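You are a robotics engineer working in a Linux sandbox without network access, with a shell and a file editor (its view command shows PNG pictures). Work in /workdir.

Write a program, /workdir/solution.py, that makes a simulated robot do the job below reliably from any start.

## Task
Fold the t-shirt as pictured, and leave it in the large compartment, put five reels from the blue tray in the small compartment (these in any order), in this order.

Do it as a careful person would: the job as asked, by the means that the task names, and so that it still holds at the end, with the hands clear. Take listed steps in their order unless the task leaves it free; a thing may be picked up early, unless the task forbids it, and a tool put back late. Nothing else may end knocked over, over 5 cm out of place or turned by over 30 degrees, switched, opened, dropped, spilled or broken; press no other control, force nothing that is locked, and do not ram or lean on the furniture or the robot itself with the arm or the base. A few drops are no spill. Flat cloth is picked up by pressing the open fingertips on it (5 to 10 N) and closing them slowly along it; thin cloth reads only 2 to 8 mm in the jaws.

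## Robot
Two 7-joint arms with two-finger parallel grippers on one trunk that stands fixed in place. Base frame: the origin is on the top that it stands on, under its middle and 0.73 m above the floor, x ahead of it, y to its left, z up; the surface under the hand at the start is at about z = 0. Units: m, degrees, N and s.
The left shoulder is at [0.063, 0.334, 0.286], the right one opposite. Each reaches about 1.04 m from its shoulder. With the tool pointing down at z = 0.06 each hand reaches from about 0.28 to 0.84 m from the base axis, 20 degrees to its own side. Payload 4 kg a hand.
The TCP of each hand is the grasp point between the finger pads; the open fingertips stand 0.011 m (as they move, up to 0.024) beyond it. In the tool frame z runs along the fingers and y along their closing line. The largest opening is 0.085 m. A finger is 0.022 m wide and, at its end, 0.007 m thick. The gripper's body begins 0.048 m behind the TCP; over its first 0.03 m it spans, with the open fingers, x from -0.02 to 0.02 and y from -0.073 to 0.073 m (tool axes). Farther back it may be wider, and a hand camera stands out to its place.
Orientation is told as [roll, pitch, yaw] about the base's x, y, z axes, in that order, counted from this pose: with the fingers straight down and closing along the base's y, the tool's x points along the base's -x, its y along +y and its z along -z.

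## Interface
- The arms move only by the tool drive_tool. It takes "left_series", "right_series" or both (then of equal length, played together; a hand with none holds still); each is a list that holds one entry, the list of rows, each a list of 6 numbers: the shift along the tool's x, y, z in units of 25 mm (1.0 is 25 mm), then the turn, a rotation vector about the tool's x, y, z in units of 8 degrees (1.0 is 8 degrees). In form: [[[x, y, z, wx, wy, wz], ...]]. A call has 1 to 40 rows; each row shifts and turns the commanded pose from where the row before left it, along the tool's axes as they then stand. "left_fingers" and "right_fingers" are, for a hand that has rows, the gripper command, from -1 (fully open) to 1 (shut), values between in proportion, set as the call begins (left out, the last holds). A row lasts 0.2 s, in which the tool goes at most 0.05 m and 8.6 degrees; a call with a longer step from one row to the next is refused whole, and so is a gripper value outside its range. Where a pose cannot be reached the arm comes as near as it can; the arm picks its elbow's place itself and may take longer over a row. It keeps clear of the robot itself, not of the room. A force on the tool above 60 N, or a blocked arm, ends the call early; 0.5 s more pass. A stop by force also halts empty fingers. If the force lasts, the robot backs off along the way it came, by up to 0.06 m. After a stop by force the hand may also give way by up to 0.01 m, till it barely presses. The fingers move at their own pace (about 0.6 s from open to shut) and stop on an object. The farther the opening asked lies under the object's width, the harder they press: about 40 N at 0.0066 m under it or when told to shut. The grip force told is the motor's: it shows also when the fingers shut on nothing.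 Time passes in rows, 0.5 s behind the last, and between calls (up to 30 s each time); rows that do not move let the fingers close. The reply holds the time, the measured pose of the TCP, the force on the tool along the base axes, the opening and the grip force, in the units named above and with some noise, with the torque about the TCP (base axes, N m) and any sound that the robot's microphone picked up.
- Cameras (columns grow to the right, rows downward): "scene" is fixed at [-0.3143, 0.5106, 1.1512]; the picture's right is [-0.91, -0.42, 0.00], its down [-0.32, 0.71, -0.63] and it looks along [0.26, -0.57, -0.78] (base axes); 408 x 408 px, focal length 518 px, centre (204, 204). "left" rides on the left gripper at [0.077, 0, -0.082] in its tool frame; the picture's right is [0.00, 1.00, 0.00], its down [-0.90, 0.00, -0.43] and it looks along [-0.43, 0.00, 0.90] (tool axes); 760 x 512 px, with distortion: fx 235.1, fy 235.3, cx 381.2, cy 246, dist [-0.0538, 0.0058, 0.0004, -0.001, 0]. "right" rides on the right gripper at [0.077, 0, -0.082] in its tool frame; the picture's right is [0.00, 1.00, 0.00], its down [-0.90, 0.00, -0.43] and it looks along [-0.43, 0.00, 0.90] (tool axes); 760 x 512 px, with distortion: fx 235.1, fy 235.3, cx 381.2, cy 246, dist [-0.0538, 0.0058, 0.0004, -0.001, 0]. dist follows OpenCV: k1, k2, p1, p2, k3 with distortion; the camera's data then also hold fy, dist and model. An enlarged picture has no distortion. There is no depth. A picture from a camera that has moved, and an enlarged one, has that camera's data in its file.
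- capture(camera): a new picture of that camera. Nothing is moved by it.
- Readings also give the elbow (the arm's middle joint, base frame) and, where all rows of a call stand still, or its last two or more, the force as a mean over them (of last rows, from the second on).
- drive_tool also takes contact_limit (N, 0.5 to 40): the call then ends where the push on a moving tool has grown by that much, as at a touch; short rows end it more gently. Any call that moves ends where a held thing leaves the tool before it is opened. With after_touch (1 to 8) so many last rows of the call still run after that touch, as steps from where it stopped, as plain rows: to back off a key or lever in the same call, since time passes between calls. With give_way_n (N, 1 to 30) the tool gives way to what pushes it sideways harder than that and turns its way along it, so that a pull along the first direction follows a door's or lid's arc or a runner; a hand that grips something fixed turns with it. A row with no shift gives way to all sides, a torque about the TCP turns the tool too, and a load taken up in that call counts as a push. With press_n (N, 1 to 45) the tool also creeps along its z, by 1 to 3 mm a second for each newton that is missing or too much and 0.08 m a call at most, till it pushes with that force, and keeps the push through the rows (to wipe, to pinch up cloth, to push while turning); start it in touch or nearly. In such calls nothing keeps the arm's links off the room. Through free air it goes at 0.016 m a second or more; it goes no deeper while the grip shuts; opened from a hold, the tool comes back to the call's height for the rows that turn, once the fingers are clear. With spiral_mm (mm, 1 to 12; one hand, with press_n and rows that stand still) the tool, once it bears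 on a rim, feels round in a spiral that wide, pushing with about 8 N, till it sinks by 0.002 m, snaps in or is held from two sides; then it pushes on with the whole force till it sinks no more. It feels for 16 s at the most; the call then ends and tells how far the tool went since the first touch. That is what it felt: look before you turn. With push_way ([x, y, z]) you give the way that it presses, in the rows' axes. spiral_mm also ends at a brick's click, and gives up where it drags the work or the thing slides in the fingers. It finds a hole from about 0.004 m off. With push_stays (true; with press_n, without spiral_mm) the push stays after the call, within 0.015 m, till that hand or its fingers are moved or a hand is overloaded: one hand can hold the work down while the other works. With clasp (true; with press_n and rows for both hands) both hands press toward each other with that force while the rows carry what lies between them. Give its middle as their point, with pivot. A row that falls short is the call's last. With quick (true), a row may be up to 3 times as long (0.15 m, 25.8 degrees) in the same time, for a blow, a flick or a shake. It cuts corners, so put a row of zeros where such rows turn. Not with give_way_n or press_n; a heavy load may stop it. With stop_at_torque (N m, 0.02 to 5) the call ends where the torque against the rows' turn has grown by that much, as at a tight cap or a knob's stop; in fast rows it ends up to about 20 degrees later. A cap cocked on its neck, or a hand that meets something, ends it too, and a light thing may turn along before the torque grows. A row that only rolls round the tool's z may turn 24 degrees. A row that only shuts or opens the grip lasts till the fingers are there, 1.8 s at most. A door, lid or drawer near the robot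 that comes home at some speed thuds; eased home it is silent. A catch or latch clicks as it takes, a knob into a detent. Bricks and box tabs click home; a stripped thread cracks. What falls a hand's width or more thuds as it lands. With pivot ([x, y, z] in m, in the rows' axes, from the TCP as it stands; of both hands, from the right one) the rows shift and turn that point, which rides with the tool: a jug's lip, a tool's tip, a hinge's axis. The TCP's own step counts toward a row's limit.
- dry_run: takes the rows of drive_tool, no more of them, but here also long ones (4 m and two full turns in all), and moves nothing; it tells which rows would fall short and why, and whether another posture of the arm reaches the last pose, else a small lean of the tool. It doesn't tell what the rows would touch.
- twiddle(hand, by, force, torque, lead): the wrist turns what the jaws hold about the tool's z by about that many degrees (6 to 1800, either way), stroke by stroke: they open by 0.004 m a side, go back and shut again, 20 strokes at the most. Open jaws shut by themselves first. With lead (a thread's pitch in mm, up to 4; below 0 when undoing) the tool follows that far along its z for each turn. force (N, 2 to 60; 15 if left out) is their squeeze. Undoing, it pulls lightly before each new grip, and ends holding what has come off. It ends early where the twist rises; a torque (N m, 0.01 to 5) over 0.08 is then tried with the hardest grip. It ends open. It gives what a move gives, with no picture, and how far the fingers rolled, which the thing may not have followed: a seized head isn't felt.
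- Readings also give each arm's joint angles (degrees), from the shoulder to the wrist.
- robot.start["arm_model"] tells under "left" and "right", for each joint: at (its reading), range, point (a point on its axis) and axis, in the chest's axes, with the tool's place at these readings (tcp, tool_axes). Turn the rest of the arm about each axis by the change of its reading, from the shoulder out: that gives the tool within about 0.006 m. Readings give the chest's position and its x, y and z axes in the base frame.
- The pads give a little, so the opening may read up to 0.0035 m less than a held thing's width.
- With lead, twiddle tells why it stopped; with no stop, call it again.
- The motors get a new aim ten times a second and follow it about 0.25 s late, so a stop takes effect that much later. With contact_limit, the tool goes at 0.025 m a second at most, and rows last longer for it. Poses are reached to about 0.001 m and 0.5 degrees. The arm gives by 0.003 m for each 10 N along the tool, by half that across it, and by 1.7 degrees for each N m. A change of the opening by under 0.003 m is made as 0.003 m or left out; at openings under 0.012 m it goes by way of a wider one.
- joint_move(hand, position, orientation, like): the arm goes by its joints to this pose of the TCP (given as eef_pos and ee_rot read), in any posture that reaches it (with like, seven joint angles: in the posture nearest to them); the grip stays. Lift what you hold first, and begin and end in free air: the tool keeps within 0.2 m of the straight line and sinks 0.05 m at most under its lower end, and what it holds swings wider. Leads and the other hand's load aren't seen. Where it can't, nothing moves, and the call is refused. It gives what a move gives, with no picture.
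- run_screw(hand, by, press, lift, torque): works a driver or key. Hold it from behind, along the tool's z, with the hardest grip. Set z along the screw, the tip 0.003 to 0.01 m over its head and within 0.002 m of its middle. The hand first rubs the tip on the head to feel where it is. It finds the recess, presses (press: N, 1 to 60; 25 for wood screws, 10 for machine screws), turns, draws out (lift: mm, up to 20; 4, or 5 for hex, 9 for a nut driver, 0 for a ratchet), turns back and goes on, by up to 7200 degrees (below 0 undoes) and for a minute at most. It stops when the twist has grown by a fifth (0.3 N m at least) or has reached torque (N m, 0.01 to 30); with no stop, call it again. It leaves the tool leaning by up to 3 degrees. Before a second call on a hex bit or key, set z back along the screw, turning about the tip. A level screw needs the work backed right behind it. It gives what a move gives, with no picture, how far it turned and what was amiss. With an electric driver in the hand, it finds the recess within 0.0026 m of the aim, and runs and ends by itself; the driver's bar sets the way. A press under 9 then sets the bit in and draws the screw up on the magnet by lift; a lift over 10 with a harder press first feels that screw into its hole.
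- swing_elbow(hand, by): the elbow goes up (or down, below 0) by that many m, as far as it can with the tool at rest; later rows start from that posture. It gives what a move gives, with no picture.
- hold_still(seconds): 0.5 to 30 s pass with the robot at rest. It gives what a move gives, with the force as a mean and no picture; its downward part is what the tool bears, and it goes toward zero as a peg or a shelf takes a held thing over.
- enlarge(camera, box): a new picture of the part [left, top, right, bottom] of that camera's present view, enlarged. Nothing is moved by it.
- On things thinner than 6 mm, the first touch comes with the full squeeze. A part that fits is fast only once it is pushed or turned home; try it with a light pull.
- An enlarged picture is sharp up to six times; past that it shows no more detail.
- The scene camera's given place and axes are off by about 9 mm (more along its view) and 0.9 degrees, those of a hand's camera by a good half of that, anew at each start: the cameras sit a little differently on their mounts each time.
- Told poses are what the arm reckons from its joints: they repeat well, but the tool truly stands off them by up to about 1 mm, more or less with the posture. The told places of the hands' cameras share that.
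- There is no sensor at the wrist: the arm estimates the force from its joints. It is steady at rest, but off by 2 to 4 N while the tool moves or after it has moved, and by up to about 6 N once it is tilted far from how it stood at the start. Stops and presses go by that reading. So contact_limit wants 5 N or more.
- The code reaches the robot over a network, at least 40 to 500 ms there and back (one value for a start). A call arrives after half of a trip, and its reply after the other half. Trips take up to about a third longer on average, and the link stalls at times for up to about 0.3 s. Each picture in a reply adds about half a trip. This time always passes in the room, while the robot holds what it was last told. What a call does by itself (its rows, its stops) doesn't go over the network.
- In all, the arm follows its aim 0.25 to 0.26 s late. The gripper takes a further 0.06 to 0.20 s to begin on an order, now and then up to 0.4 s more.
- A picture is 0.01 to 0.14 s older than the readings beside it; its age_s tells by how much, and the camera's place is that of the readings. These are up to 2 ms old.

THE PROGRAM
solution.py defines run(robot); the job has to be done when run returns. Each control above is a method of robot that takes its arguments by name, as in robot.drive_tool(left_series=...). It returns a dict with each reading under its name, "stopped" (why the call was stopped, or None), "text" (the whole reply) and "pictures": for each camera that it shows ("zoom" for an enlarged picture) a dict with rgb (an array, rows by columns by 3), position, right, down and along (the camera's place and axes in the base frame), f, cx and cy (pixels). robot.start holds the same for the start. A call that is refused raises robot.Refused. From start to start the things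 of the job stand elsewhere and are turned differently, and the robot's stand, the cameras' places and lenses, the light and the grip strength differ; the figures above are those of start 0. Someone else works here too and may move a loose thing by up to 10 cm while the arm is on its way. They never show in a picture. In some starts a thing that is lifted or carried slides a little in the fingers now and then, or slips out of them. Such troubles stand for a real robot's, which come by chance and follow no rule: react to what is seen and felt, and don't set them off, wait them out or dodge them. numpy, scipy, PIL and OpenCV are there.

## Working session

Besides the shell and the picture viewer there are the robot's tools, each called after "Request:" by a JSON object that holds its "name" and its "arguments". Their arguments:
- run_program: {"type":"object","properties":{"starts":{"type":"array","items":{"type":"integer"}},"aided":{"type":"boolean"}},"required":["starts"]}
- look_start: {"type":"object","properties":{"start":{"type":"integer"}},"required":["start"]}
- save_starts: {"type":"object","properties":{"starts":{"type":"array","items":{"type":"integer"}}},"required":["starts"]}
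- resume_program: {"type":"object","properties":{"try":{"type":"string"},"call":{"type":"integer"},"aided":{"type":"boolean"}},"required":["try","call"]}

Start 0 reads:
time: 0.0
left_eef_pos: [0.5405, -0.0527, 0.3213]
left_ee_rot: [0.0, 0.0, 0.0]
left_wrist_force: [0.0, 0.0, 0.0]
left_moment: [0.0, 0.0, 0.0]
left_finger_gap: 0.0853
left_finger_force: 0.1
left_joint angles: [39.4, 46.4, 3.7, 33.5, -2.7, 100.1, 142.7]
left_elbow: [0.2992, 0.1411, 0.576]
right_eef_pos: [0.5108, -0.5526, 0.2445]
right_ee_rot: [0.0, 0.0, 0.0]
right_wrist_force: [0.0, 0.0, 0.0]
right_moment: [0.0, 0.0, 0.0]
right_finger_gap: 0.0853
right_finger_force: 0.1
right_joint angles: [-5.9, 31.2, 34.2, 80.4, -17.7, 73.7, -138.9]
right_elbow: [0.2792, -0.3591, 0.644]
chest position: [0.0001, 0.0, 0.2857]
chest axes: [[1.0, 0.0, 0.0], [0.0, 1.0, 0.0], [0.0, 0.0, 1.0]]
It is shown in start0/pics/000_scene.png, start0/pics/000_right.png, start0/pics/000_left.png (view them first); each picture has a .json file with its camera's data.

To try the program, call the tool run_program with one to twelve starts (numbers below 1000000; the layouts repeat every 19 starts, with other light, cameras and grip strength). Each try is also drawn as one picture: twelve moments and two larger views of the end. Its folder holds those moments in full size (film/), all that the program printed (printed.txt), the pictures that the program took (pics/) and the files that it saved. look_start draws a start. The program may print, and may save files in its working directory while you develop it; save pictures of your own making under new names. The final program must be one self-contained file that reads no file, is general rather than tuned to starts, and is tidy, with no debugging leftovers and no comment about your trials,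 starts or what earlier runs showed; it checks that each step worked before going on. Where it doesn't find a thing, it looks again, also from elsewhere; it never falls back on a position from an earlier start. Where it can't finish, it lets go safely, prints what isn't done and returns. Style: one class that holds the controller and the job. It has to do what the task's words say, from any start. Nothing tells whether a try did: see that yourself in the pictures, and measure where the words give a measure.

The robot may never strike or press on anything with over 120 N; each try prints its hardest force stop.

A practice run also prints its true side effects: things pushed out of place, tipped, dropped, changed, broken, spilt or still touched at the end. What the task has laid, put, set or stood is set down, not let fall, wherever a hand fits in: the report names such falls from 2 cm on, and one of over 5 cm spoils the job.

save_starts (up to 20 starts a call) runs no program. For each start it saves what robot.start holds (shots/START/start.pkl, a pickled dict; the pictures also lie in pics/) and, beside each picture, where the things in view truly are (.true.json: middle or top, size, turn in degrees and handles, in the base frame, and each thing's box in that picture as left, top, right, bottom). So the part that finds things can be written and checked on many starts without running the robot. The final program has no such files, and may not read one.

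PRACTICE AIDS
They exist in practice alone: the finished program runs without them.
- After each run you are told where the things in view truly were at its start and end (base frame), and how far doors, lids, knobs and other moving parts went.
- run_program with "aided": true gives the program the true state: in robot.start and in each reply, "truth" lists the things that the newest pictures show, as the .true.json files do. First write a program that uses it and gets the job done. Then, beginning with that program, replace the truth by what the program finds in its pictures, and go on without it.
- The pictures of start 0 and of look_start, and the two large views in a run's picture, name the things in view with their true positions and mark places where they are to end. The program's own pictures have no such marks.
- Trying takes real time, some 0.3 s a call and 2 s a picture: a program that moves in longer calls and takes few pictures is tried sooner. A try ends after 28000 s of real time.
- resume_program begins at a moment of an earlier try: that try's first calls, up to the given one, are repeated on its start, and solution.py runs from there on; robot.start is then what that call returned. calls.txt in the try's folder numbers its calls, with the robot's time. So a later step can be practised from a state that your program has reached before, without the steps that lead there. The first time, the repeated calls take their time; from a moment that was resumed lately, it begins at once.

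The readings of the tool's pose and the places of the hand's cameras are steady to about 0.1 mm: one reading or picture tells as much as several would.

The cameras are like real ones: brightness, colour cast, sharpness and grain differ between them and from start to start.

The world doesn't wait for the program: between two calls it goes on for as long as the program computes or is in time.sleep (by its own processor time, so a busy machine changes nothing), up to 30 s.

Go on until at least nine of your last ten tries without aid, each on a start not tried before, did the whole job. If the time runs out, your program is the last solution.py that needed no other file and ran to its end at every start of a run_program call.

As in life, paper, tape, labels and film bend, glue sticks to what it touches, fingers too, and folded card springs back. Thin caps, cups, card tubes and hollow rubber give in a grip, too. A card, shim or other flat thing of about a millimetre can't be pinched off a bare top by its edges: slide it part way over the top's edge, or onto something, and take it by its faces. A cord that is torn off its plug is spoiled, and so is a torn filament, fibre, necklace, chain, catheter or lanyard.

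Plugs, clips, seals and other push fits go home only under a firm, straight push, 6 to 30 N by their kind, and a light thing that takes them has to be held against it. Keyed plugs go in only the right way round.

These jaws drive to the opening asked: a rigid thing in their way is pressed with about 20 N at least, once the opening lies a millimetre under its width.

```bash
cd /workdir; ls -laR . | head -50; cat start0/pics/*.json; nproc; free -g; python3 -c "import numpy, scipy, cv2, PIL; print(numpy.__version__, scipy.__version__, cv2.__version__, PIL.__version__)"; python3 --version
```

```text
.:
total 16
drwxr-xr-x  4 agent agent 4096 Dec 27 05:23 .
drwxr-xr-x 22 root  root  4096 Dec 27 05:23 ..
drwxr-xr-x  2 agent agent 4096 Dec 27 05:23 pics
drwxr-xr-x  3 agent agent 4096 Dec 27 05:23 start0

./pics:
total 8
drwxr-xr-x 2 agent agent 4096 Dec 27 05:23 .
drwxr-xr-x 4 agent agent 4096 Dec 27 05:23 ..

./start0:
total 12
drwxr-xr-x 3 agent agent 4096 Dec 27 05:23 .
drwxr-xr-x 4 agent agent 4096 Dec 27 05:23 ..
drwxr-xr-x 2 agent agent 4096 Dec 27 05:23 pics

./start0/pics:
total 1272
drwxr-xr-x 2 agent agent   4096 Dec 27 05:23 .
drwxr-xr-x 3 agent agent   4096 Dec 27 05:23 ..
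-rw-r--r-- 1 agent agent    275 Jan  1  1970 000_left.json
-rw-r--r-- 1 agent agent 513115 Jan  1  1970 000_left.png
-rw-r--r-- 1 agent agent    273 Jan  1  1970 000_right.json
-rw-r--r-- 1 agent agent 476917 Jan  1  1970 000_right.png
-rw-r--r-- 1 agent agent    199 Jan  1  1970 000_scene.json
-rw-r--r-- 1 agent agent 284460 Jan  1  1970 000_scene.png
{"position": [0.464, -0.0522, 0.4037], "right": [0.0016, 1.0, -0.0016], "down": [0.9025, -0.0008, 0.4307], "along": [0.4307, -0.0021, -0.9025], "f": 235.1, "cx": 381.2, "cy": 246.0, "fy": 235.3, "dist": [-0.0538, 0.0058, 0.0004, -0.001, 0], "model": "radial", "age_s": 0.082}{"position": [0.4343, -0.5521, 0.3263], "right": [0.0008, 1.0, -0.0017], "down": [0.9021, -0.0, 0.4316], "along": [0.4316, -0.0019, -0.9021], "f": 235.1, "cx": 381.2, "cy": 246.0, "fy": 235.3, "dist": [-0.0538, 0.0058, 0.0004, -0.001, 0], "model": "radial", "age_s": 0.091}{"position": [-0.3143, 0.5106, 1.1512], "right": [-0.9093, -0.4161, 0.0], "down": [-0.3232, 0.7064, -0.6298], "along": [0.262, -0.5727, -0.7768], "f": 517.9, "cx": 204.0, "cy": 204.0, "age_s": 0.102}2
               total        used        free      shared  buff/cache   available
Mem:               3           0           3           0           0           3
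Swap:              0           0           0
2.3.5 1.16.1 4.12.0 12.3.0
Python 3.13.15
```

View /workdir/start0/pics/000_scene.png

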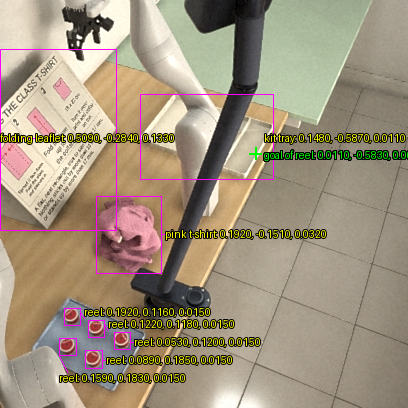

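View /workdir/start0/pics/000_left.png

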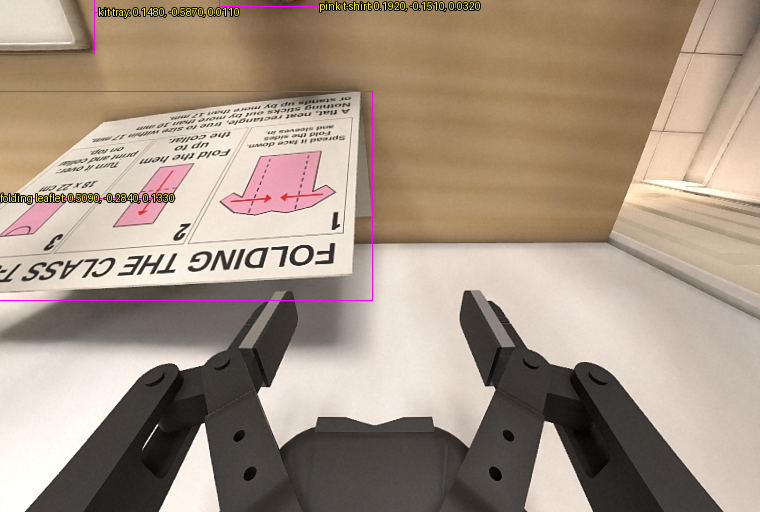

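View /workdir/start0/pics/000_right.png

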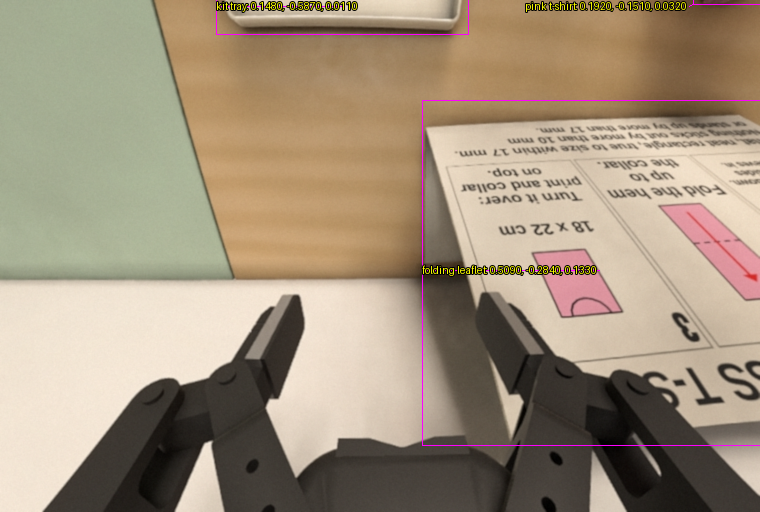

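Request:
{"name": "save_starts", "arguments": {"starts": [0,1,2,3,4,5,6,7,8,9,10,11,12,13,14,15,16,17,18]}}

```text
shots/0: start.pkl, pics/000_scene.true.json, pics/000_right.true.json, pics/000_left.true.json
shots/1: start.pkl, pics/000_scene.true.json, pics/000_right.true.json, pics/000_left.true.json
shots/2: start.pkl, pics/000_scene.true.json, pics/000_right.true.json, pics/000_left.true.json
shots/3: start.pkl, pics/000_scene.true.json, pics/000_right.true.json, pics/000_left.true.json
shots/4: start.pkl, pics/000_scene.true.json, pics/000_right.true.json, pics/000_left.true.json
shots/5: start.pkl, pics/000_scene.true.json, pics/000_right.true.json, pics/000_left.true.json
shots/6: start.pkl, pics/000_scene.true.json, pics/000_right.true.json, pics/000_left.true.json
shots/7: start.pkl, pics/000_scene.true.json, pics/000_right.true.json, pics/000_left.true.json
shots/8: start.pkl, pics/000_scene.true.json, pics/000_right.true.json, pics/000_left.true.json
shots/9: start.pkl, pics/000_scene.true.json, pics/000_right.true.json, pics/000_left.true.json
shots/10: start.pkl, pics/000_scene.true.json, pics/000_right.true.json, pics/000_left.true.json
shots/11: start.pkl, pics/000_scene.true.json, pics/000_right.true.json, pics/000_left.true.json
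shots/12: start.pkl, pics/000_scene.true.json, pics/000_right.true.json, pics/000_left.true.json
shots/13: start.pkl, pics/000_scene.true.json, pics/000_right.true.json, pics/000_left.true.json
shots/14: start.pkl, pics/000_scene.true.json, pics/000_right.true.json, pics/000_left.true.json
shots/15: start.pkl, pics/000_scene.true.json, pics/000_right.true.json, pics/000_left.true.json
shots/16: start.pkl, pics/000_scene.true.json, pics/000_right.true.json, pics/000_left.true.json
shots/17: start.pkl, pics/000_scene.true.json, pics/000_right.true.json, pics/000_left.true.json
shots/18: start.pkl, pics/000_scene.true.json, pics/000_right.true.json, pics/000_left.true.json
```

Request:
{"name": "look_start", "arguments": {"start": 1}}

```text
time: 0.0
left_eef_pos: [0.5419, -0.0398, 0.3401]
left_ee_rot: [0.0, 0.0, 0.1]
left_wrist_force: [0.0, 0.0, 0.0]
left_moment: [0.0, 0.0, 0.0]
left_finger_gap: 0.0851
left_finger_force: 0.0
left_joint angles: [35.2, 46.0, -8.1, 31.2, 5.9, 102.9, 140.4]
left_elbow: [0.31, 0.16, 0.5791]
right_eef_pos: [0.439, -0.4174, 0.2368]
right_ee_rot: [0.0, 0.1, 0.1]
right_wrist_force: [0.0, 0.0, 0.0]
right_moment: [0.0, 0.0, 0.0]
right_finger_gap: 0.0851
right_finger_force: 0.1
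right_joint angles: [39.3, 30.5, 78.7, 104.0, -31.4, 72.3, -131.7]
right_elbow: [0.2361, -0.199, 0.645]
chest position: [0.0, 0.0, 0.2858]
chest axes: [[1.0, 0.0004, 0.0], [-0.0004, 1.0, 0.0], [0.0, 0.0, 1.0]]
pictures: runs/002_start1/pics/000_scene.png, runs/002_start1/pics/000_right.png, runs/002_start1/pics/000_left.png
```

```bash
cd /workdir; ls -R shots/0 runs; cat shots/0/pics/000_scene.true.json; echo; cat shots/0/pics/000_left.true.json; python3 -c "
import pickle
s=pickle.load(open('shots/0/start.pkl','rb'))
for k,v in s.items():
    if k=='pictures':
        for c,p in v.items(): print(c,{a:(b.shape if hasattr(b,'shape') else b) for a,b in p.items()})
    else: print(k,repr(v))
"
```

```text
runs:
002_start1

runs/002_start1:
pics

runs/002_start1/pics:
000_left.json
000_left.png
000_right.json
000_right.png
000_scene.json
000_scene.png

shots/0:
pics
start.pkl

shots/0/pics:
000_left.json
000_left.png
000_left.true.json
000_right.json
000_right.png
000_right.true.json
000_scene.json
000_scene.png
000_scene.true.json
{"time_s": 0.0, "things": [{"name": "pink t-shirt", "centre": [0.192, -0.151, 0.032], "corners": [[0.091, -0.1, 0.004], [0.24, -0.268, 0.008], [0.29, -0.195, 0.002], [0.121, -0.051, 0.004]], "top_z": 0.111, "own_corners": [[0.113, -0.155, 0.001], [0.185, -0.146, 0.001], [0.241, -0.249, 0.001], [0.137, -0.074, 0.001]], "lies_open": 0.21, "neck": [0.276, -0.173, 0.005], "box": [96, 196, 161, 273]}, {"name": "reel", "centre": [0.089, 0.185, 0.015], "size": [0.033, 0.033, 0.022], "yaw": 173.0, "tilt": 0, "foot_top_z": [0.004, 0.026], "box": [85, 350, 102, 368]}, {"name": "small compartment", "top": [0.011, -0.583, 0.004], "size": [0.226, 0.072], "yaw": -92.0}, {"name": "reel", "centre": [0.053, 0.12, 0.015], "size": [0.033, 0.033, 0.022], "yaw": 148.0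, "tilt": 0, "foot_top_z": [0.004, 0.026], "box": [114, 332, 130, 349]}, {"name": "reel", "centre": [0.159, 0.183, 0.015], "size": [0.033, 0.033, 0.022], "yaw": -137.0, "tilt": 0, "foot_top_z": [0.004, 0.026], "box": [59, 338, 76, 355]}, {"name": "reel", "centre": [0.192, 0.116, 0.015], "size": [0.033, 0.033, 0.022], "yaw": -112.0, "tilt": 0, "foot_top_z": [0.004, 0.026], "box": [64, 308, 80, 325]}, {"name": "reel", "centre": [0.122, 0.118, 0.015], "size": [0.033, 0.033, 0.022], "yaw": -162.0, "tilt": 0, "foot_top_z": [0.004, 0.026], "box": [88, 320, 104, 337]}, {"name": "folding leaflet", "centre": [0.509, -0.284, 0.133], "size": [0.42, 0.193, 0.265], "yaw": -86.0, "tilt": 0, "foot_top_z": [0.0, 0.265], "box": [0, 49, 116, 230]}, {"name": "kit tray", "centre": [0.148, -0.587, 0.011], "size": [0.235, 0.355, 0.022], "yaw": -92.0, "tilt": 0, "foot_top_z": [0.0, 0.022], "box": [140, 94, 273, 179]}]}
{"time_s": 0.0, "things": [{"name": "pink t-shirt", "centre": [0.192, -0.151, 0.032], "corners": [[0.091, -0.1, 0.004], [0.24, -0.268, 0.008], [0.29, -0.195, 0.002], [0.121, -0.051, 0.004]], "top_z": 0.111, "own_corners": [[0.113, -0.155, 0.001], [0.185, -0.146, 0.001], [0.241, -0.249, 0.001], [0.137, -0.074, 0.001]], "lies_open": 0.21, "neck": [0.276, -0.173, 0.005], "box": [219, -36, 315, 6]}, {"name": "reel", "centre": [0.089, 0.185, 0.015], "size": [0.033, 0.033, 0.022], "yaw": 173.0, "tilt": 0, "foot_top_z": [0.004, 0.026]}, {"name": "small compartment", "top": [0.011, -0.583, 0.004], "size": [0.226, 0.072], "yaw": -92.0}, {"name": "reel", "centre": [0.053, 0.12, 0.015], "size": [0.033, 0.033, 0.022], "yaw": 148.0, "tilt": 0, "foot_top_z": [0.004, 0.026]}, {"name": "reel", "centre": [0.159, 0.183, 0.015], "size": [0.033, 0.033, 0.022], "yaw": -137.0, "tilt": 0, "foot_top_z":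 [0.004, 0.026]}, {"name": "reel", "centre": [0.192, 0.116, 0.015], "size": [0.033, 0.033, 0.022], "yaw": -112.0, "tilt": 0, "foot_top_z": [0.004, 0.026]}, {"name": "reel", "centre": [0.122, 0.118, 0.015], "size": [0.033, 0.033, 0.022], "yaw": -162.0, "tilt": 0, "foot_top_z": [0.004, 0.026]}, {"name": "folding leaflet", "centre": [0.509, -0.284, 0.133], "size": [0.42, 0.193, 0.265], "yaw": -86.0, "tilt": 0, "foot_top_z": [0.0, 0.265], "box": [-22, 91, 372, 300]}, {"name": "kit tray", "centre": [0.148, -0.587, 0.011], "size": [0.235, 0.355, 0.022], "yaw": -92.0, "tilt": 0, "foot_top_z": [0.0, 0.022], "box": [-22, -24, 94, 53]}]}stopped None
text 'time: 0.0\nleft_eef_pos: [0.5405, -0.0527, 0.3213]\nleft_ee_rot: [0.0, 0.0, 0.0]\nleft_wrist_force: [0.0, 0.0, 0.0]\nleft_moment: [0.0, 0.0, 0.0]\nleft_finger_gap: 0.0853\nleft_finger_force: 0.1\nleft_joint angles: [39.4, 46.4, 3.7, 33.5, -2.7, 100.1, 142.7]\nleft_elbow: [0.2992, 0.1411, 0.576]\nright_eef_pos: [0.5108, -0.5526, 0.2445]\nright_ee_rot: [0.0, 0.0, 0.0]\nright_wrist_force: [0.0, 0.0, 0.0]\nright_moment: [0.0, 0.0, 0.0]\nright_finger_gap: 0.0853\nright_finger_force: 0.1\nright_joint angles: [-5.9, 31.2, 34.2, 80.4, -17.7, 73.7, -138.9]\nright_elbow: [0.2792, -0.3591, 0.644]\nchest position: [0.0001, 0.0, 0.2857]\nchest axes: [[1.0, 0.0, 0.0], [0.0, 1.0, 0.0], [0.0, 0.0, 1.0]]'
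time 0.0
left_eef_pos [0.5405, -0.0527, 0.3213]
left_ee_rot [0.0, 0.0, 0.0]
left_wrist_force [0.0, 0.0, 0.0]
left_moment [0.0, 0.0, 0.0]
left_finger_gap 0.0853
left_finger_force 0.1
left_joint angles [39.4, 46.4, 3.7, 33.5, -2.7, 100.1, 142.7]
left_elbow [0.2992, 0.1411, 0.576]
right_eef_pos [0.5108, -0.5526, 0.2445]
right_ee_rot [0.0, 0.0, 0.0]
right_wrist_force [0.0, 0.0, 0.0]
right_moment [0.0, 0.0, 0.0]
right_finger_gap 0.0853
right_finger_force 0.1
right_joint angles [-5.9, 31.2, 34.2, 80.4, -17.7, 73.7, -138.9]
right_elbow [0.2792, -0.3591, 0.644]
chest position [0.0001, 0.0, 0.2857]
chest axes [[1.0, 0.0, 0.0], [0.0, 1.0, 0.0], [0.0, 0.0, 1.0]]
scene {'position': (3,), 'right': (3,), 'down': (3,), 'along': (3,), 'f': 517.9, 'cx': 204.0, 'cy': 204.0, 'age_s': 0.102, 'rgb': (408, 408, 3)}
right {'position': (3,), 'right': (3,), 'down': (3,), 'along': (3,), 'f': 235.1, 'cx': 381.2, 'cy': 246.0, 'fy': 235.3, 'dist': (5,), 'model': 'radial', 'age_s': 0.091, 'rgb': (512, 760, 3)}
left {'position': (3,), 'right': (3,), 'down': (3,), 'along': (3,), 'f': 235.1, 'cx': 381.2, 'cy': 246.0, 'fy': 235.3, 'dist': (5,), 'model': 'radial', 'age_s': 0.082, 'rgb': (512, 760, 3)}
arm_model {'left': {'at': [39.45, 46.36, 3.72, 33.55, -2.75, 100.15, 142.67], 'range': [[-175.0, 175.0], [-126.0, 126.0], [-175.0, 175.0], [2.0, 145.0], [-175.0, 175.0], [-117.0, 117.0], [-175.0, 175.0]], 'point': [[0.06, 0.33, -0.1283], [0.0634, 0.3342, 0.0], [0.185, 0.2423, 0.1452], [0.2988, 0.1405, 0.2901], [0.4581, 0.0109, 0.3265], [0.5408, -0.0525, 0.3452], [0.5407, -0.0527, 0.1777]], 'axis': [[0.0, 0.0, -1.0], [0.6354, 0.7722, 0.0], [0.5589, -0.4598, 0.6901], [0.5994, 0.799, 0.0469], [0.7824, -0.5973, 0.1761], [0.6069, 0.7948, -0.0003], [-0.0003, -0.0001, -1.0]], 'slides': [False, False, False, False,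 False, False, False], 'tcp': [0.5406, -0.0527, 0.0357], 'tool_axes': [[-1.0, 0.0005, 0.0003], [0.0005, 1.0, -0.0001], [-0.0003, -0.0001, -1.0]]}, 'right': {'at': [-5.88, 31.21, 34.21, 80.36, -17.65, 73.73, -138.86], 'range': [[-175.0, 175.0], [-126.0, 126.0], [-175.0, 175.0], [2.0, 145.0], [-175.0, 175.0], [-117.0, 117.0], [-175.0, 175.0]], 'point': [[0.06, -0.33, -0.1283], [0.0594, -0.3353, 0.0], [0.1672, -0.3529, 0.18], [0.2793, -0.3591, 0.358], [0.4336, -0.4858, 0.2979], [0.5103, -0.5526, 0.2683], [0.5105, -0.5526, 0.1009]], 'axis': [[0.0, 0.0, 1.0], [0.1025, 0.9947, 0.0], [-0.5155, 0.0531, -0.8552], [0.563, 0.7734, -0.2913], [-0.7231, 0.6317, 0.2794], [0.6579, 0.7531, -0.0002], [-0.0004, 0.0006, 1.0]], 'slides': [False, False, False, False, False, False, False], 'tcp': [0.5106, -0.5527, -0.0412], 'tool_axes': [[-1.0, -0.0001, -0.0004], [-0.0001, 1.0, -0.0006], [0.0004, -0.0006, -1.0]]}}
```

```bash
cd /workdir; mkdir -p w; python3 -c "
import cv2, numpy as np
ims=[cv2.imread(f'shots/{i}/pics/000_scene.png') for i in range(19)]
print([i.shape for i in ims])
ims.append(np.zeros_like(ims[0]))
for k in range(2):
  a=ims[k*10:k*10+10]+[np.zeros_like(ims[0])]*2
  cv2.imwrite(f'w/scenes{k}.png',np.vstack([np.hstack(a[r*4:r*4+4]) for r in range(3)]))
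"
```

```text
[(408, 408, 3), (408, 408, 3), (408, 408, 3), (408, 408, 3), (408, 408, 3), (408, 408, 3), (408, 408, 3), (408, 408, 3), (408, 408, 3), (408, 408, 3), (408, 408, 3), (408, 408, 3), (408, 408, 3), (408, 408, 3), (408, 408, 3), (408, 408, 3), (408, 408, 3), (408, 408, 3), (408, 408, 3)]
```

View /workdir/w/scenes0.png

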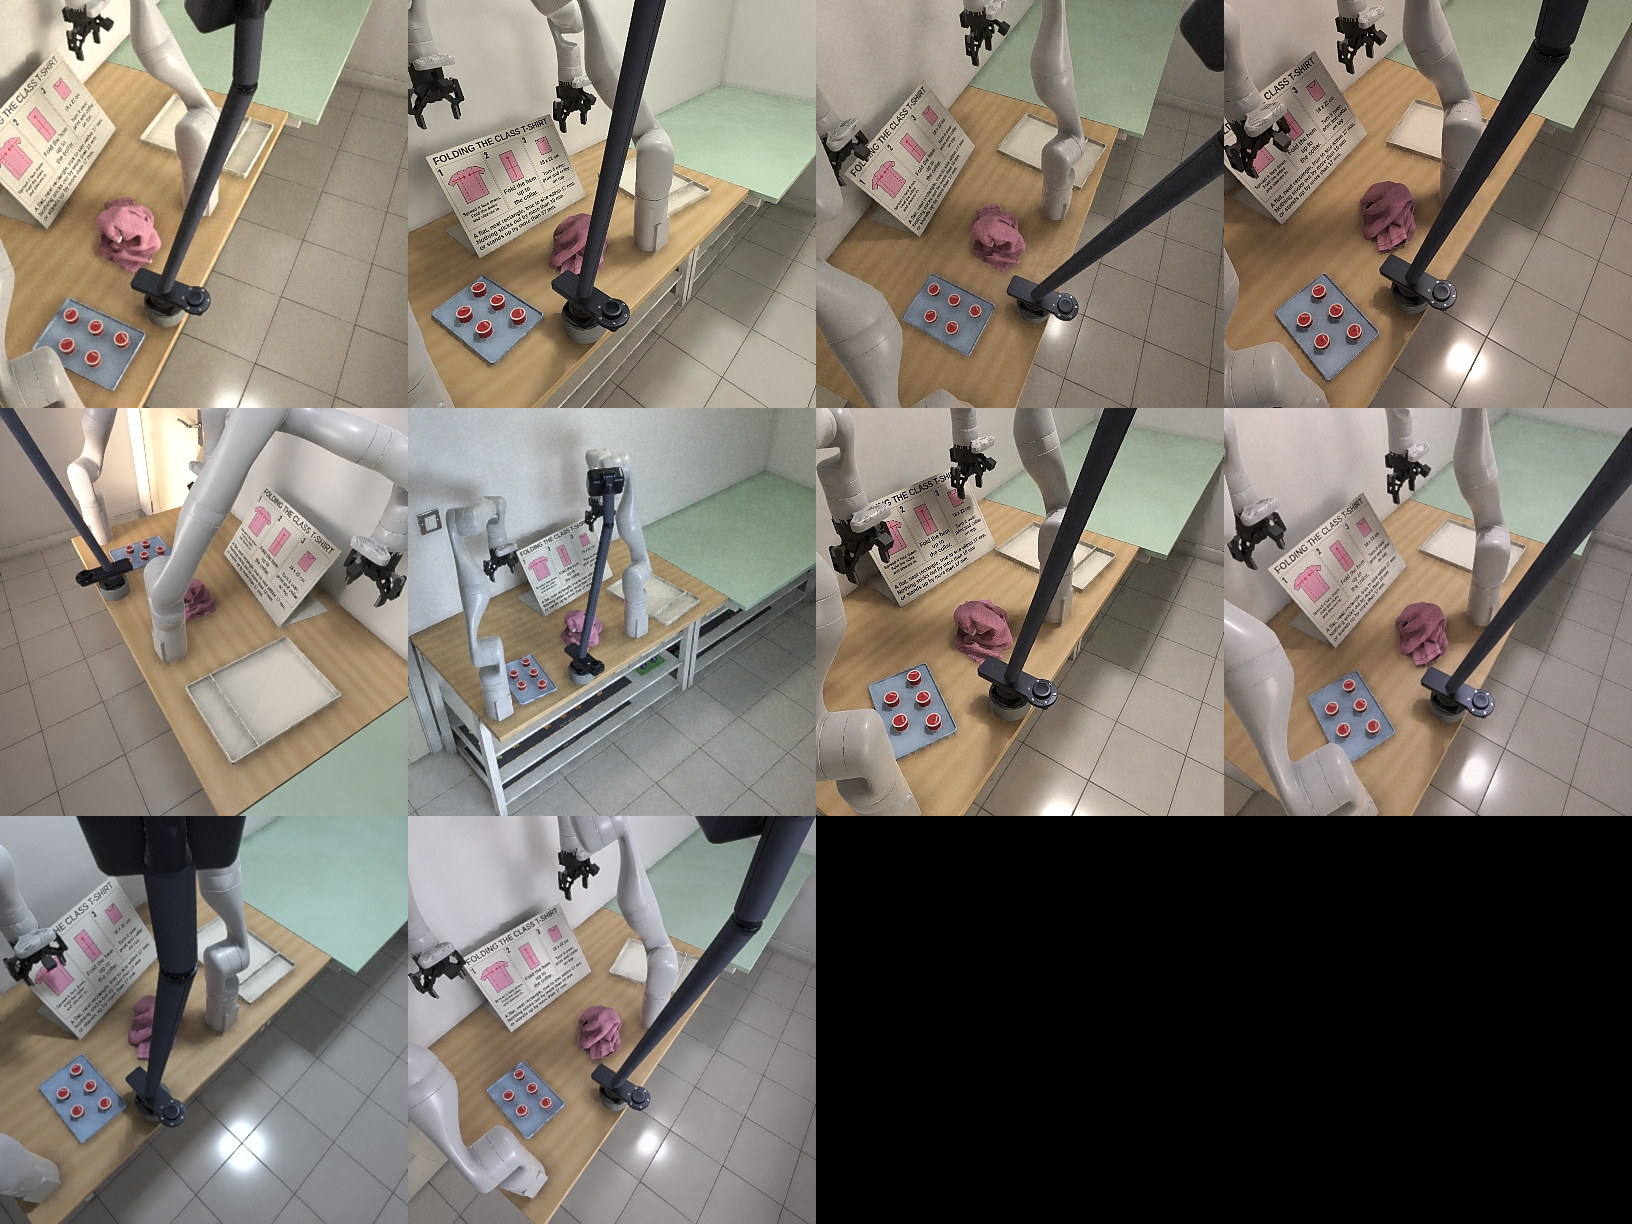

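View /workdir/w/scenes1.png

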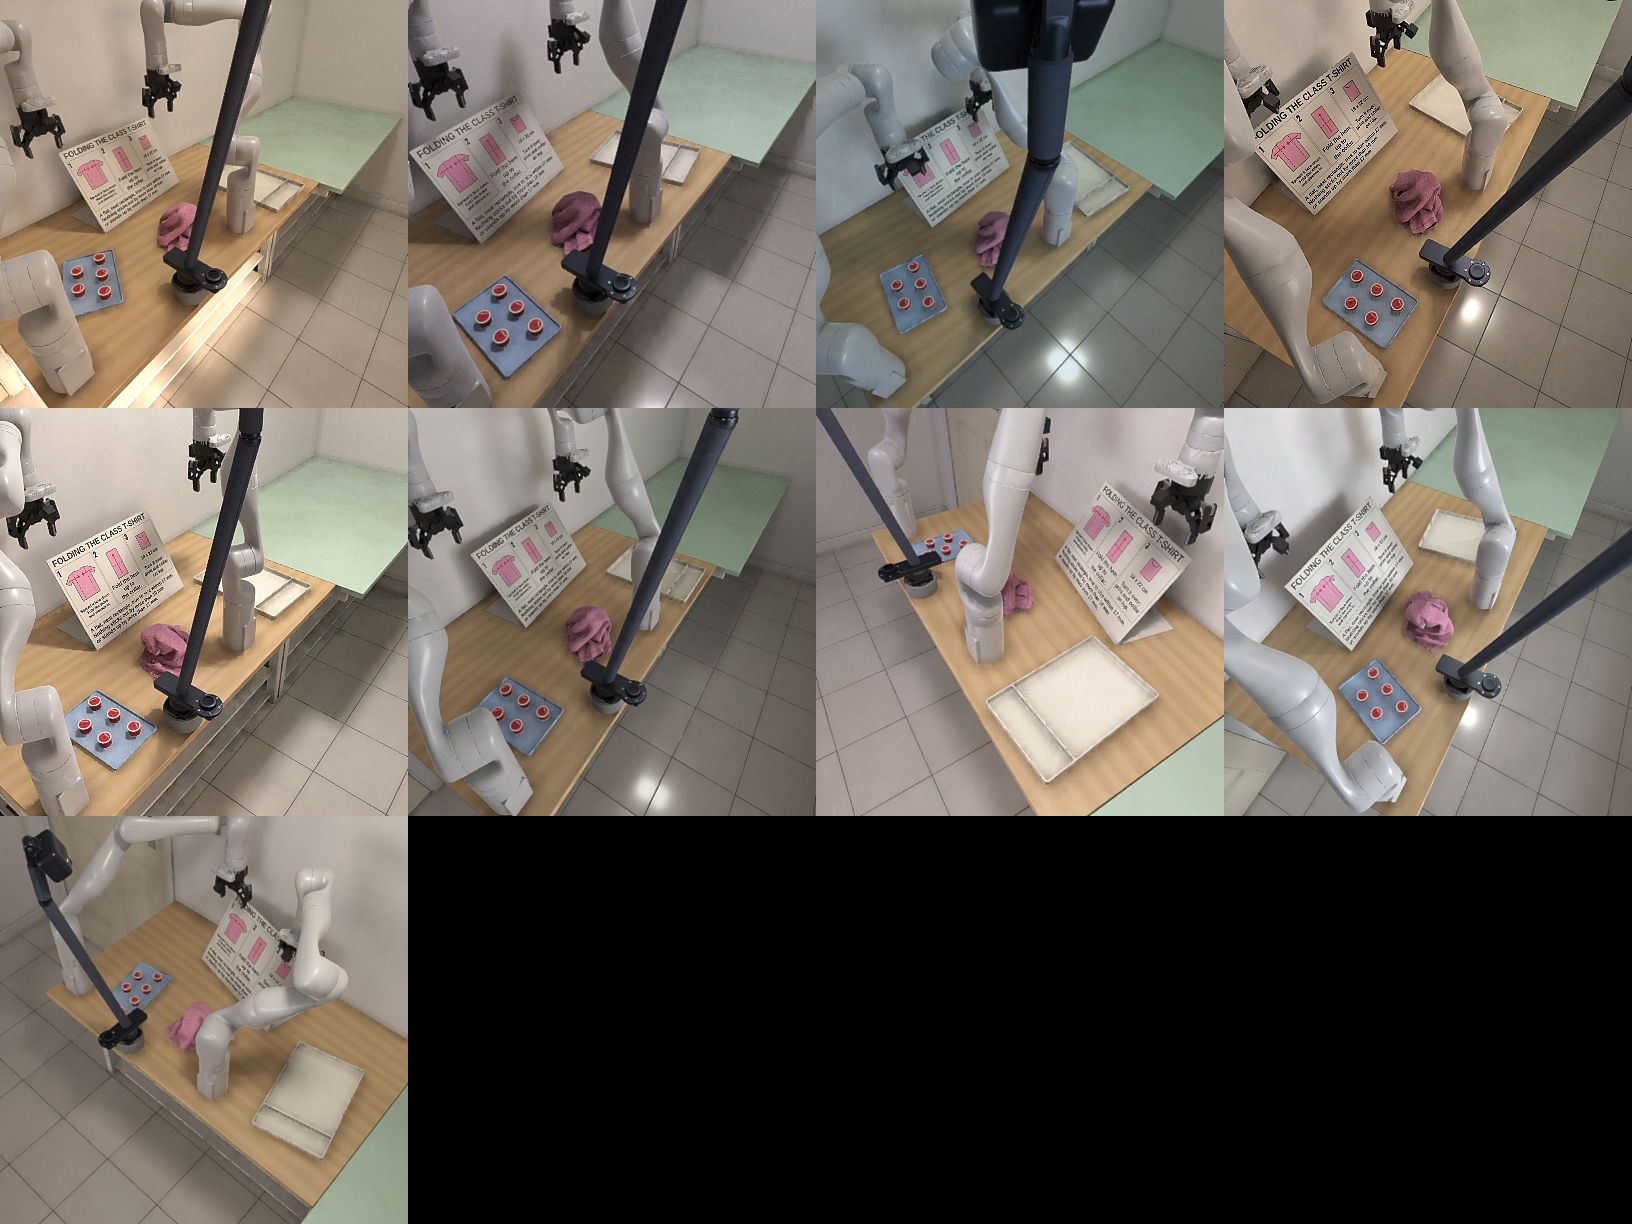

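```bash
cd /workdir; python3 -c "
import json,pickle
for i in range(19):
    s=pickle.load(open(f'shots/{i}/start.pkl','rb'))
    T={}
    for c in ['scene','left','right']:
        for t in json.load(open(f'shots/{i}/pics/000_{c}.true.json'))['things']:
            T[(t['name'],tuple(t.get('centre',t.get('top'))))]=t
    print('==',i,s['left_eef_pos'],s['right_eef_pos'],s['pictures']['scene']['position'], s['chest position'])
    for (n,c),t in sorted(T.items()):
        if n=='reel': continue
        print('  ',n,c,t.get('size'),t.get('yaw'),t.get('lies_open',''),t.get('top_z',''))
    print('   reels',[c[:2] for (n,c) in T if n=='reel'], [t['size'] for (n,c),t in T.items() if n=='reel'][:1])
"
```

```text
== 0 [0.5405, -0.0527, 0.3213] [0.5108, -0.5526, 0.2445] [-0.3143  0.5106  1.1512] [0.0001, 0.0, 0.2857]
   folding leaflet (0.509, -0.284, 0.133) [0.42, 0.193, 0.265] -86.0  
   kit tray (0.148, -0.587, 0.011) [0.235, 0.355, 0.022] -92.0  
   pink t-shirt (0.192, -0.151, 0.032) None None 0.21 0.111
   small compartment (0.011, -0.583, 0.004) [0.226, 0.072] -92.0  
   reels [(0.089, 0.185), (0.053, 0.12), (0.159, 0.183), (0.192, 0.116), (0.122, 0.118)] [[0.033, 0.033, 0.022]]
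== 1 [0.5419, -0.0398, 0.3401] [0.439, -0.4174, 0.2368] [-0.379   0.3528  0.6702] [0.0, 0.0, 0.2858]
   folding leaflet (0.467, -0.177, 0.133) [0.42, 0.193, 0.265] -90.0  
   kit tray (0.236, -0.595, 0.011) [0.235, 0.355, 0.022] -100.0  
   large compartment (0.274, -0.602, 0.004) [0.226, 0.268] -100.0  
   pink t-shirt (0.186, -0.169, 0.032) None None 0.2 0.111
   small compartment (0.101, -0.57, 0.004) [0.226, 0.072] -100.0  
   reels [(0.122, 0.09), (0.22, 0.165), (0.151, 0.158), (0.26, 0.102), (0.191, 0.096)] [[0.033, 0.033, 0.022]]
== 2 [0.5399, -0.0618, 0.2865] [0.4226, -0.5807, 0.3324] [-0.069   0.2571  0.9321] [-0.0, 0.0001, 0.286]
   folding leaflet (0.526, -0.262, 0.133) [0.42, 0.193, 0.265] -88.0  
   kit tray (0.16, -0.576, 0.011) [0.235, 0.355, 0.022] -98.0  
   large compartment (0.199, -0.581, 0.004) [0.226, 0.268] -98.0  
   pink t-shirt (0.192, -0.151, 0.032) None None 0.21 0.111
   small compartment (0.025, -0.557, 0.004) [0.226, 0.072] -98.0  
   reels [(0.212, 0.081), (0.143, 0.084), (0.25, 0.145), (0.181, 0.148), (0.281, 0.077)] [[0.033, 0.033, 0.022]]
== 3 [0.3758, -0.0075, 0.2763] [0.4489, -0.4379, 0.2538] [-0.2308  0.3062  0.9138] [0.0, 0.0001, 0.2858]
   blue tray (0.136, 0.167, 0.005) [0.15, 0.22, 0.01] -104.0  
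   folding leaflet (0.525, -0.19, 0.133) [0.42, 0.193, 0.265] -88.0  
   kit tray (0.194, -0.535, 0.011) [0.235, 0.355, 0.022] -82.0  
   large compartment (0.233, -0.529, 0.004) [0.226, 0.268] -82.0  
   pink t-shirt (0.186, -0.169, 0.032) None None 0.2 0.111
   reels [(0.061, 0.152), (0.11, 0.208), (0.177, 0.191), (0.195, 0.119), (0.128, 0.135)] [[0.033, 0.033, 0.022]]
== 4 [0.3714, -0.0585, 0.2433] [0.4824, -0.5875, 0.2593] [-0.1675 -0.8996  0.8346] [0.0002, 0.0002, 0.2859]
   blue tray (0.163, 0.147, 0.005) [0.15, 0.22, 0.01] -90.0  
   folding leaflet (0.518, -0.234, 0.133) [0.42, 0.193, 0.265] -98.0  
   kit tray (0.206, -0.592, 0.011) [0.235, 0.355, 0.022] -90.0  
   large compartment (0.245, -0.592, 0.004) [0.226, 0.268] -90.0  
   pink t-shirt (0.186, -0.169, 0.032) None None 0.2 0.111
   small compartment (0.069, -0.592, 0.004) [0.226, 0.072] -90.0  
   reels [(0.232, 0.114), (0.163, 0.114), (0.128, 0.18), (0.198, 0.18)] [[0.033, 0.033, 0.022]]
== 5 [0.459, 0.0276, 0.2358] [0.4197, -0.447, 0.2941] [-1.2234  0.9006  1.5398] [0.0001, 0.0001, 0.2857]
   blue tray (0.121, 0.173, 0.005) [0.15, 0.22, 0.01] -99.0  
   folding leaflet (0.489, -0.298, 0.133) [0.42, 0.193, 0.265] -85.0  
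   kit tray (0.173, -0.541, 0.011) [0.235, 0.355, 0.022] -85.0  
   large compartment (0.212, -0.538, 0.004) [0.226, 0.268] -85.0  
   pink t-shirt (0.192, -0.151, 0.032) None None 0.21 0.111
   small compartment (0.036, -0.553, 0.004) [0.226, 0.072] -85.0  
   reels [(0.092, 0.211), (0.16, 0.2), (0.184, 0.13), (0.115, 0.14), (0.047, 0.151)] [[0.033, 0.033, 0.022]]
== 6 [0.3764, 0.0044, 0.2564] [0.4388, -0.4618, 0.2367] [-0.2751  0.4277  0.7946] [0.0002, 0.0, 0.2859]
   blue tray (0.192, 0.137, 0.005) [0.15, 0.22, 0.01] -120.0  
   folding leaflet (0.518, -0.328, 0.133) [0.42, 0.193, 0.265] -99.0  
   kit tray (0.185, -0.583, 0.011) [0.235, 0.355, 0.022] -96.0  
   large compartment (0.223, -0.587, 0.004) [0.226, 0.268] -96.0  
   pink t-shirt (0.192, -0.151, 0.032) None None 0.21 0.111
   small compartment (0.048, -0.569, 0.004) [0.226, 0.072] -96.0  
   reels [(0.179, 0.182), (0.176, 0.108), (0.239, 0.148), (0.116, 0.142), (0.236, 0.074)] [[0.033, 0.033, 0.022]]
== 7 [0.5432, 0.0017, 0.2924] [0.4264, -0.4597, 0.2638] [-0.1636  0.3641  0.8624] [-0.0001, -0.0, 0.2859]
   folding leaflet (0.487, -0.19, 0.133) [0.42, 0.193, 0.265] -88.0  
   kit tray (0.224, -0.608, 0.011) [0.235, 0.355, 0.022] -91.0  
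   large compartment (0.263, -0.609, 0.004) [0.226, 0.268] -91.0  
   pink t-shirt (0.186, -0.169, 0.032) None None 0.2 0.111
   reels [(0.259, 0.098), (0.133, 0.156), (0.196, 0.127), (0.192, 0.202), (0.255, 0.173)] [[0.033, 0.033, 0.022]]
== 8 [0.3762, -0.0017, 0.2542] [0.4149, -0.5704, 0.3397] [-0.3088  0.13    0.9671] [-0.0001, -0.0, 0.2859]
   blue tray (0.161, 0.129, 0.005) [0.15, 0.22, 0.01] -91.0  
   folding leaflet (0.45, -0.158, 0.133) [0.42, 0.193, 0.265] -78.0  
   kit tray (0.194, -0.556, 0.011) [0.235, 0.355, 0.022] -93.0  
   large compartment (0.233, -0.558, 0.004) [0.226, 0.268] -93.0  
   pink t-shirt (0.186, -0.169, 0.032) None None 0.2 0.111
   small compartment (0.057, -0.549, 0.004) [0.226, 0.072] -93.0  
   reels [(0.091, 0.098), (0.23, 0.095), (0.127, 0.163), (0.196, 0.162), (0.16, 0.096)] [[0.033, 0.033, 0.022]]
== 9 [0.5359, 0.0937, 0.2698] [0.4654, -0.4246, 0.3355] [-0.1926  0.2863  0.9162] [-0.0, 0.0, 0.2858]
   blue tray (0.229, 0.173, 0.005) [0.15, 0.22, 0.01] -98.0  
   folding leaflet (0.521, -0.196, 0.133) [0.42, 0.193, 0.265] -97.0  
   large compartment (0.22, -0.566, 0.004) [0.226, 0.268] -77.0  
   pink t-shirt (0.186, -0.169, 0.032) None None 0.2 0.111
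   reels [(0.2, 0.21), (0.293, 0.13), (0.225, 0.14), (0.156, 0.15), (0.268, 0.2)] [[0.033, 0.033, 0.022]]
== 10 [0.5416, 0.0443, 0.2896] [0.4226, -0.3422, 0.3337] [-0.3859  0.3994  0.675 ] [-0.0, 0.0, 0.2858]
   blue tray (0.243, 0.153, 0.005) [0.15, 0.22, 0.01] -120.0  
   folding leaflet (0.506, -0.204, 0.133) [0.42, 0.193, 0.265] -85.0  
   large compartment (0.197, -0.597, 0.004) [0.226, 0.268] -92.0  
   pink t-shirt (0.186, -0.169, 0.032) None None 0.2 0.111
   small compartment (0.021, -0.592, 0.004) [0.226, 0.072] -92.0  
   reels [(0.287, 0.09), (0.166, 0.159), (0.289, 0.164), (0.227, 0.124), (0.229, 0.199)] [[0.033, 0.033, 0.022]]
== 11 [0.5378, -0.0801, 0.3137] [0.4674, -0.4938, 0.3227] [-0.3267  0.3781  0.7306] [-0.0, -0.0, 0.2859]
   folding leaflet (0.488, -0.153, 0.133) [0.42, 0.193, 0.265] -83.0  
   kit tray (0.211, -0.596, 0.011) [0.235, 0.355, 0.022] -80.0  
   large compartment (0.249, -0.59, 0.004) [0.226, 0.268] -80.0  
   pink t-shirt (0.186, -0.169, 0.032) None None 0.2 0.111
   small compartment (0.075, -0.619, 0.004) [0.226, 0.072] -80.0  
   reels [(0.188, 0.127), (0.051, 0.144), (0.094, 0.205), (0.12, 0.135), (0.163, 0.196)] [[0.033, 0.033, 0.022]]
== 12 [0.3762, -0.0118, 0.2776] [0.5044, -0.4021, 0.2488] [-0.312   0.1731  0.94  ] [-0.0002, -0.0002, 0.2858]
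   blue tray (0.222, 0.158, 0.005) [0.15, 0.22, 0.01] -102.0  
   folding leaflet (0.502, -0.223, 0.133) [0.42, 0.193, 0.265] -85.0  
   pink t-shirt (0.186, -0.169, 0.032) None None 0.2 0.111
   small compartment (0.05, -0.585, 0.004) [0.226, 0.072] -97.0  
   reels [(0.283, 0.111), (0.195, 0.197), (0.263, 0.183), (0.215, 0.126), (0.147, 0.14)] [[0.033, 0.033, 0.022]]
== 13 [0.5415, -0.0368, 0.3063] [0.4183, -0.4406, 0.2726] [-0.1041  0.2971  0.9605] [-0.0001, 0.0001, 0.2859]
   folding leaflet (0.507, -0.192, 0.133) [0.42, 0.193, 0.265] -98.0  
   kit tray (0.216, -0.594, 0.011) [0.235, 0.355, 0.022] -100.0  
   large compartment (0.255, -0.601, 0.004) [0.226, 0.268] -100.0  
   pink t-shirt (0.186, -0.169, 0.032) None None 0.2 0.111
   reels [(0.184, 0.201), (0.211, 0.132), (0.073, 0.146), (0.142, 0.139), (0.115, 0.208)] [[0.033, 0.033, 0.022]]
== 14 [0.5426, -0.0404, 0.3246] [0.378, -0.5851, 0.3452] [-0.518   0.5706  0.9392] [-0.0001, 0.0002, 0.2859]
   folding leaflet (0.469, -0.243, 0.133) [0.42, 0.193, 0.265] -88.0  
   kit tray (0.188, -0.606, 0.011) [0.235, 0.355, 0.022] -94.0  
   large compartment (0.227, -0.608, 0.004) [0.226, 0.268] -94.0  
   pink t-shirt (0.192, -0.151, 0.032) None None 0.21 0.111
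   small compartment (0.052, -0.597, 0.004) [0.226, 0.072] -94.0  
   reels [(0.205, 0.114), (0.099, 0.177), (0.168, 0.179), (0.136, 0.112), (0.066, 0.109)] [[0.033, 0.033, 0.022]]
== 15 [0.5432, 0.0052, 0.3295] [0.4924, -0.5046, 0.3039] [-0.2683  0.3872  0.8206] [0.0, -0.0001, 0.2858]
   folding leaflet (0.509, -0.278, 0.133) [0.42, 0.193, 0.265] -85.0  
   pink t-shirt (0.186, -0.169, 0.032) None None 0.2 0.111
   small compartment (0.01, -0.603, 0.004) [0.226, 0.072] -89.0  
   reels [(0.12, 0.141), (0.259, 0.144), (0.223, 0.209), (0.154, 0.208), (0.19, 0.143)] [[0.033, 0.033, 0.022]]
== 16 [0.3746, -0.0396, 0.3355] [0.4709, -0.4888, 0.3352] [-0.2117 -0.9117  0.801 ] [0.0, -0.0, 0.2858]
   folding leaflet (0.506, -0.32, 0.133) [0.42, 0.193, 0.265] -102.0  
   large compartment (0.199, -0.579, 0.004) [0.226, 0.268] -86.0  
   pink t-shirt (0.192, -0.151, 0.032) None None 0.21 0.111
   small compartment (0.024, -0.592, 0.004) [0.226, 0.072] -86.0  
   reels [(0.072, 0.128), (0.109, 0.193), (0.141, 0.126), (0.178, 0.191), (0.21, 0.123)] [[0.033, 0.033, 0.022]]
== 17 [0.5422, 0.0402, 0.3223] [0.4865, -0.4907, 0.2349] [-0.0597  0.314   0.932 ] [-0.0, -0.0, 0.2858]
   folding leaflet (0.456, -0.146, 0.133) [0.42, 0.193, 0.265] -90.0  
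   kit tray (0.222, -0.571, 0.011) [0.235, 0.355, 0.022] -82.0  
   large compartment (0.261, -0.566, 0.004) [0.226, 0.268] -82.0  
   pink t-shirt (0.192, -0.151, 0.032) None None 0.21 0.111
   reels [(0.183, 0.122), (0.238, 0.172), (0.118, 0.146), (0.173, 0.196), (0.248, 0.099)] [[0.033, 0.033, 0.022]]
== 18 [0.5434, 0.0068, 0.2844] [0.3947, -0.3738, 0.3394] [-0.6468 -0.9245  1.5601] [0.0, -0.0001, 0.2859]
   folding leaflet (0.496, -0.149, 0.133) [0.42, 0.193, 0.265] -105.0  
   kit tray (0.228, -0.591, 0.011) [0.235, 0.355, 0.022] -79.0  
   large compartment (0.267, -0.583, 0.004) [0.226, 0.268] -79.0  
   pink t-shirt (0.192, -0.151, 0.032) None None 0.21 0.111
   small compartment (0.094, -0.617, 0.004) [0.226, 0.072] -79.0  
   reels [(0.222, 0.189), (0.266, 0.129), (0.154, 0.179), (0.198, 0.119), (0.129, 0.108)] [[0.033, 0.033, 0.022]]
```

```bash
cd /workdir; which gcc g++ cc clang tcc rustc go; pip list 2>/dev/null; df -h . | tail -1; lscpu | head -20
cat > solution.py <<'EOF'
import numpy as np, time, os, json
from scipy.spatial.transform import Rotation as Rot
R0=np.diag([-1.,1,-1])
def pose(r,h):
    return np.array(r[h+'_eef_pos']), Rot.from_euler('xyz',r[h+'_ee_rot'],degrees=True).as_matrix()@R0
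def rows(p,R,p2,R2,n):
    out=[]
    rv=Rot.from_matrix(R.T@R2).as_rotvec()/n
    d=(p2-p)/n
    for i in range(n):
        out.append(list(R.T@d/0.025)+list(np.degrees(rv)/8))
        R=R@Rot.from_rotvec(rv).as_matrix()
    return [[float(x) for x in o] for o in out]
def run(robot):
    print(os.getcwd(), os.listdir('.'))
    r=robot.start
    print(r.get('truth'))
    t=time.time()
    z=robot.enlarge(camera='scene',box=[0,40,130,235]); print(z['text'],time.time()-t)
    def go(h,pos,rpy,n=20):
        nonlocal r
        t=time.time()
        p,R=pose(r,h)
        r=robot.drive_tool(**{h+'_series':[rows(p,R,np.array(pos),Rot.from_euler('xyz',rpy,degrees=True).as_matrix()@R0,n)]})
        print(r['text'],list(r['pictures']),time.time()-t, r.get('truth'))
    go('left',[0.33,-0.1,0.36],[0,0,0])
    t=time.time()
    c=robot.capture(camera='left'); print(c['text'],time.time()-t)
    go('left',[0.27,-0.2,0.25],[0,-30,0])
    c=robot.capture(camera='left'); print(c['text'],time.time()-t)
    z=robot.enlarge(camera='left',box=[200,150,560,420]); print(z['text'],{k:v for k,v in z['pictures']['zoom'].items() if k!='rgb'},z['pictures']['zoom']['rgb'].shape)
EOF
```

```text
/dev/vda        252G  1.4G   80G   2% /which: no gcc in (/usr/local/sbin:/usr/local/bin:/usr/sbin:/usr/bin:/sbin:/bin)
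which: no g++ in (/usr/local/sbin:/usr/local/bin:/usr/sbin:/usr/bin:/sbin:/bin)
which: no cc in (/usr/local/sbin:/usr/local/bin:/usr/sbin:/usr/bin:/sbin:/bin)
which: no clang in (/usr/local/sbin:/usr/local/bin:/usr/sbin:/usr/bin:/sbin:/bin)
which: no tcc in (/usr/local/sbin:/usr/local/bin:/usr/sbin:/usr/bin:/sbin:/bin)
which: no rustc in (/usr/local/sbin:/usr/local/bin:/usr/sbin:/usr/bin:/sbin:/bin)
which: no go in (/usr/local/sbin:/usr/local/bin:/usr/sbin:/usr/bin:/sbin:/bin)
bash: lscpu: command not found
```

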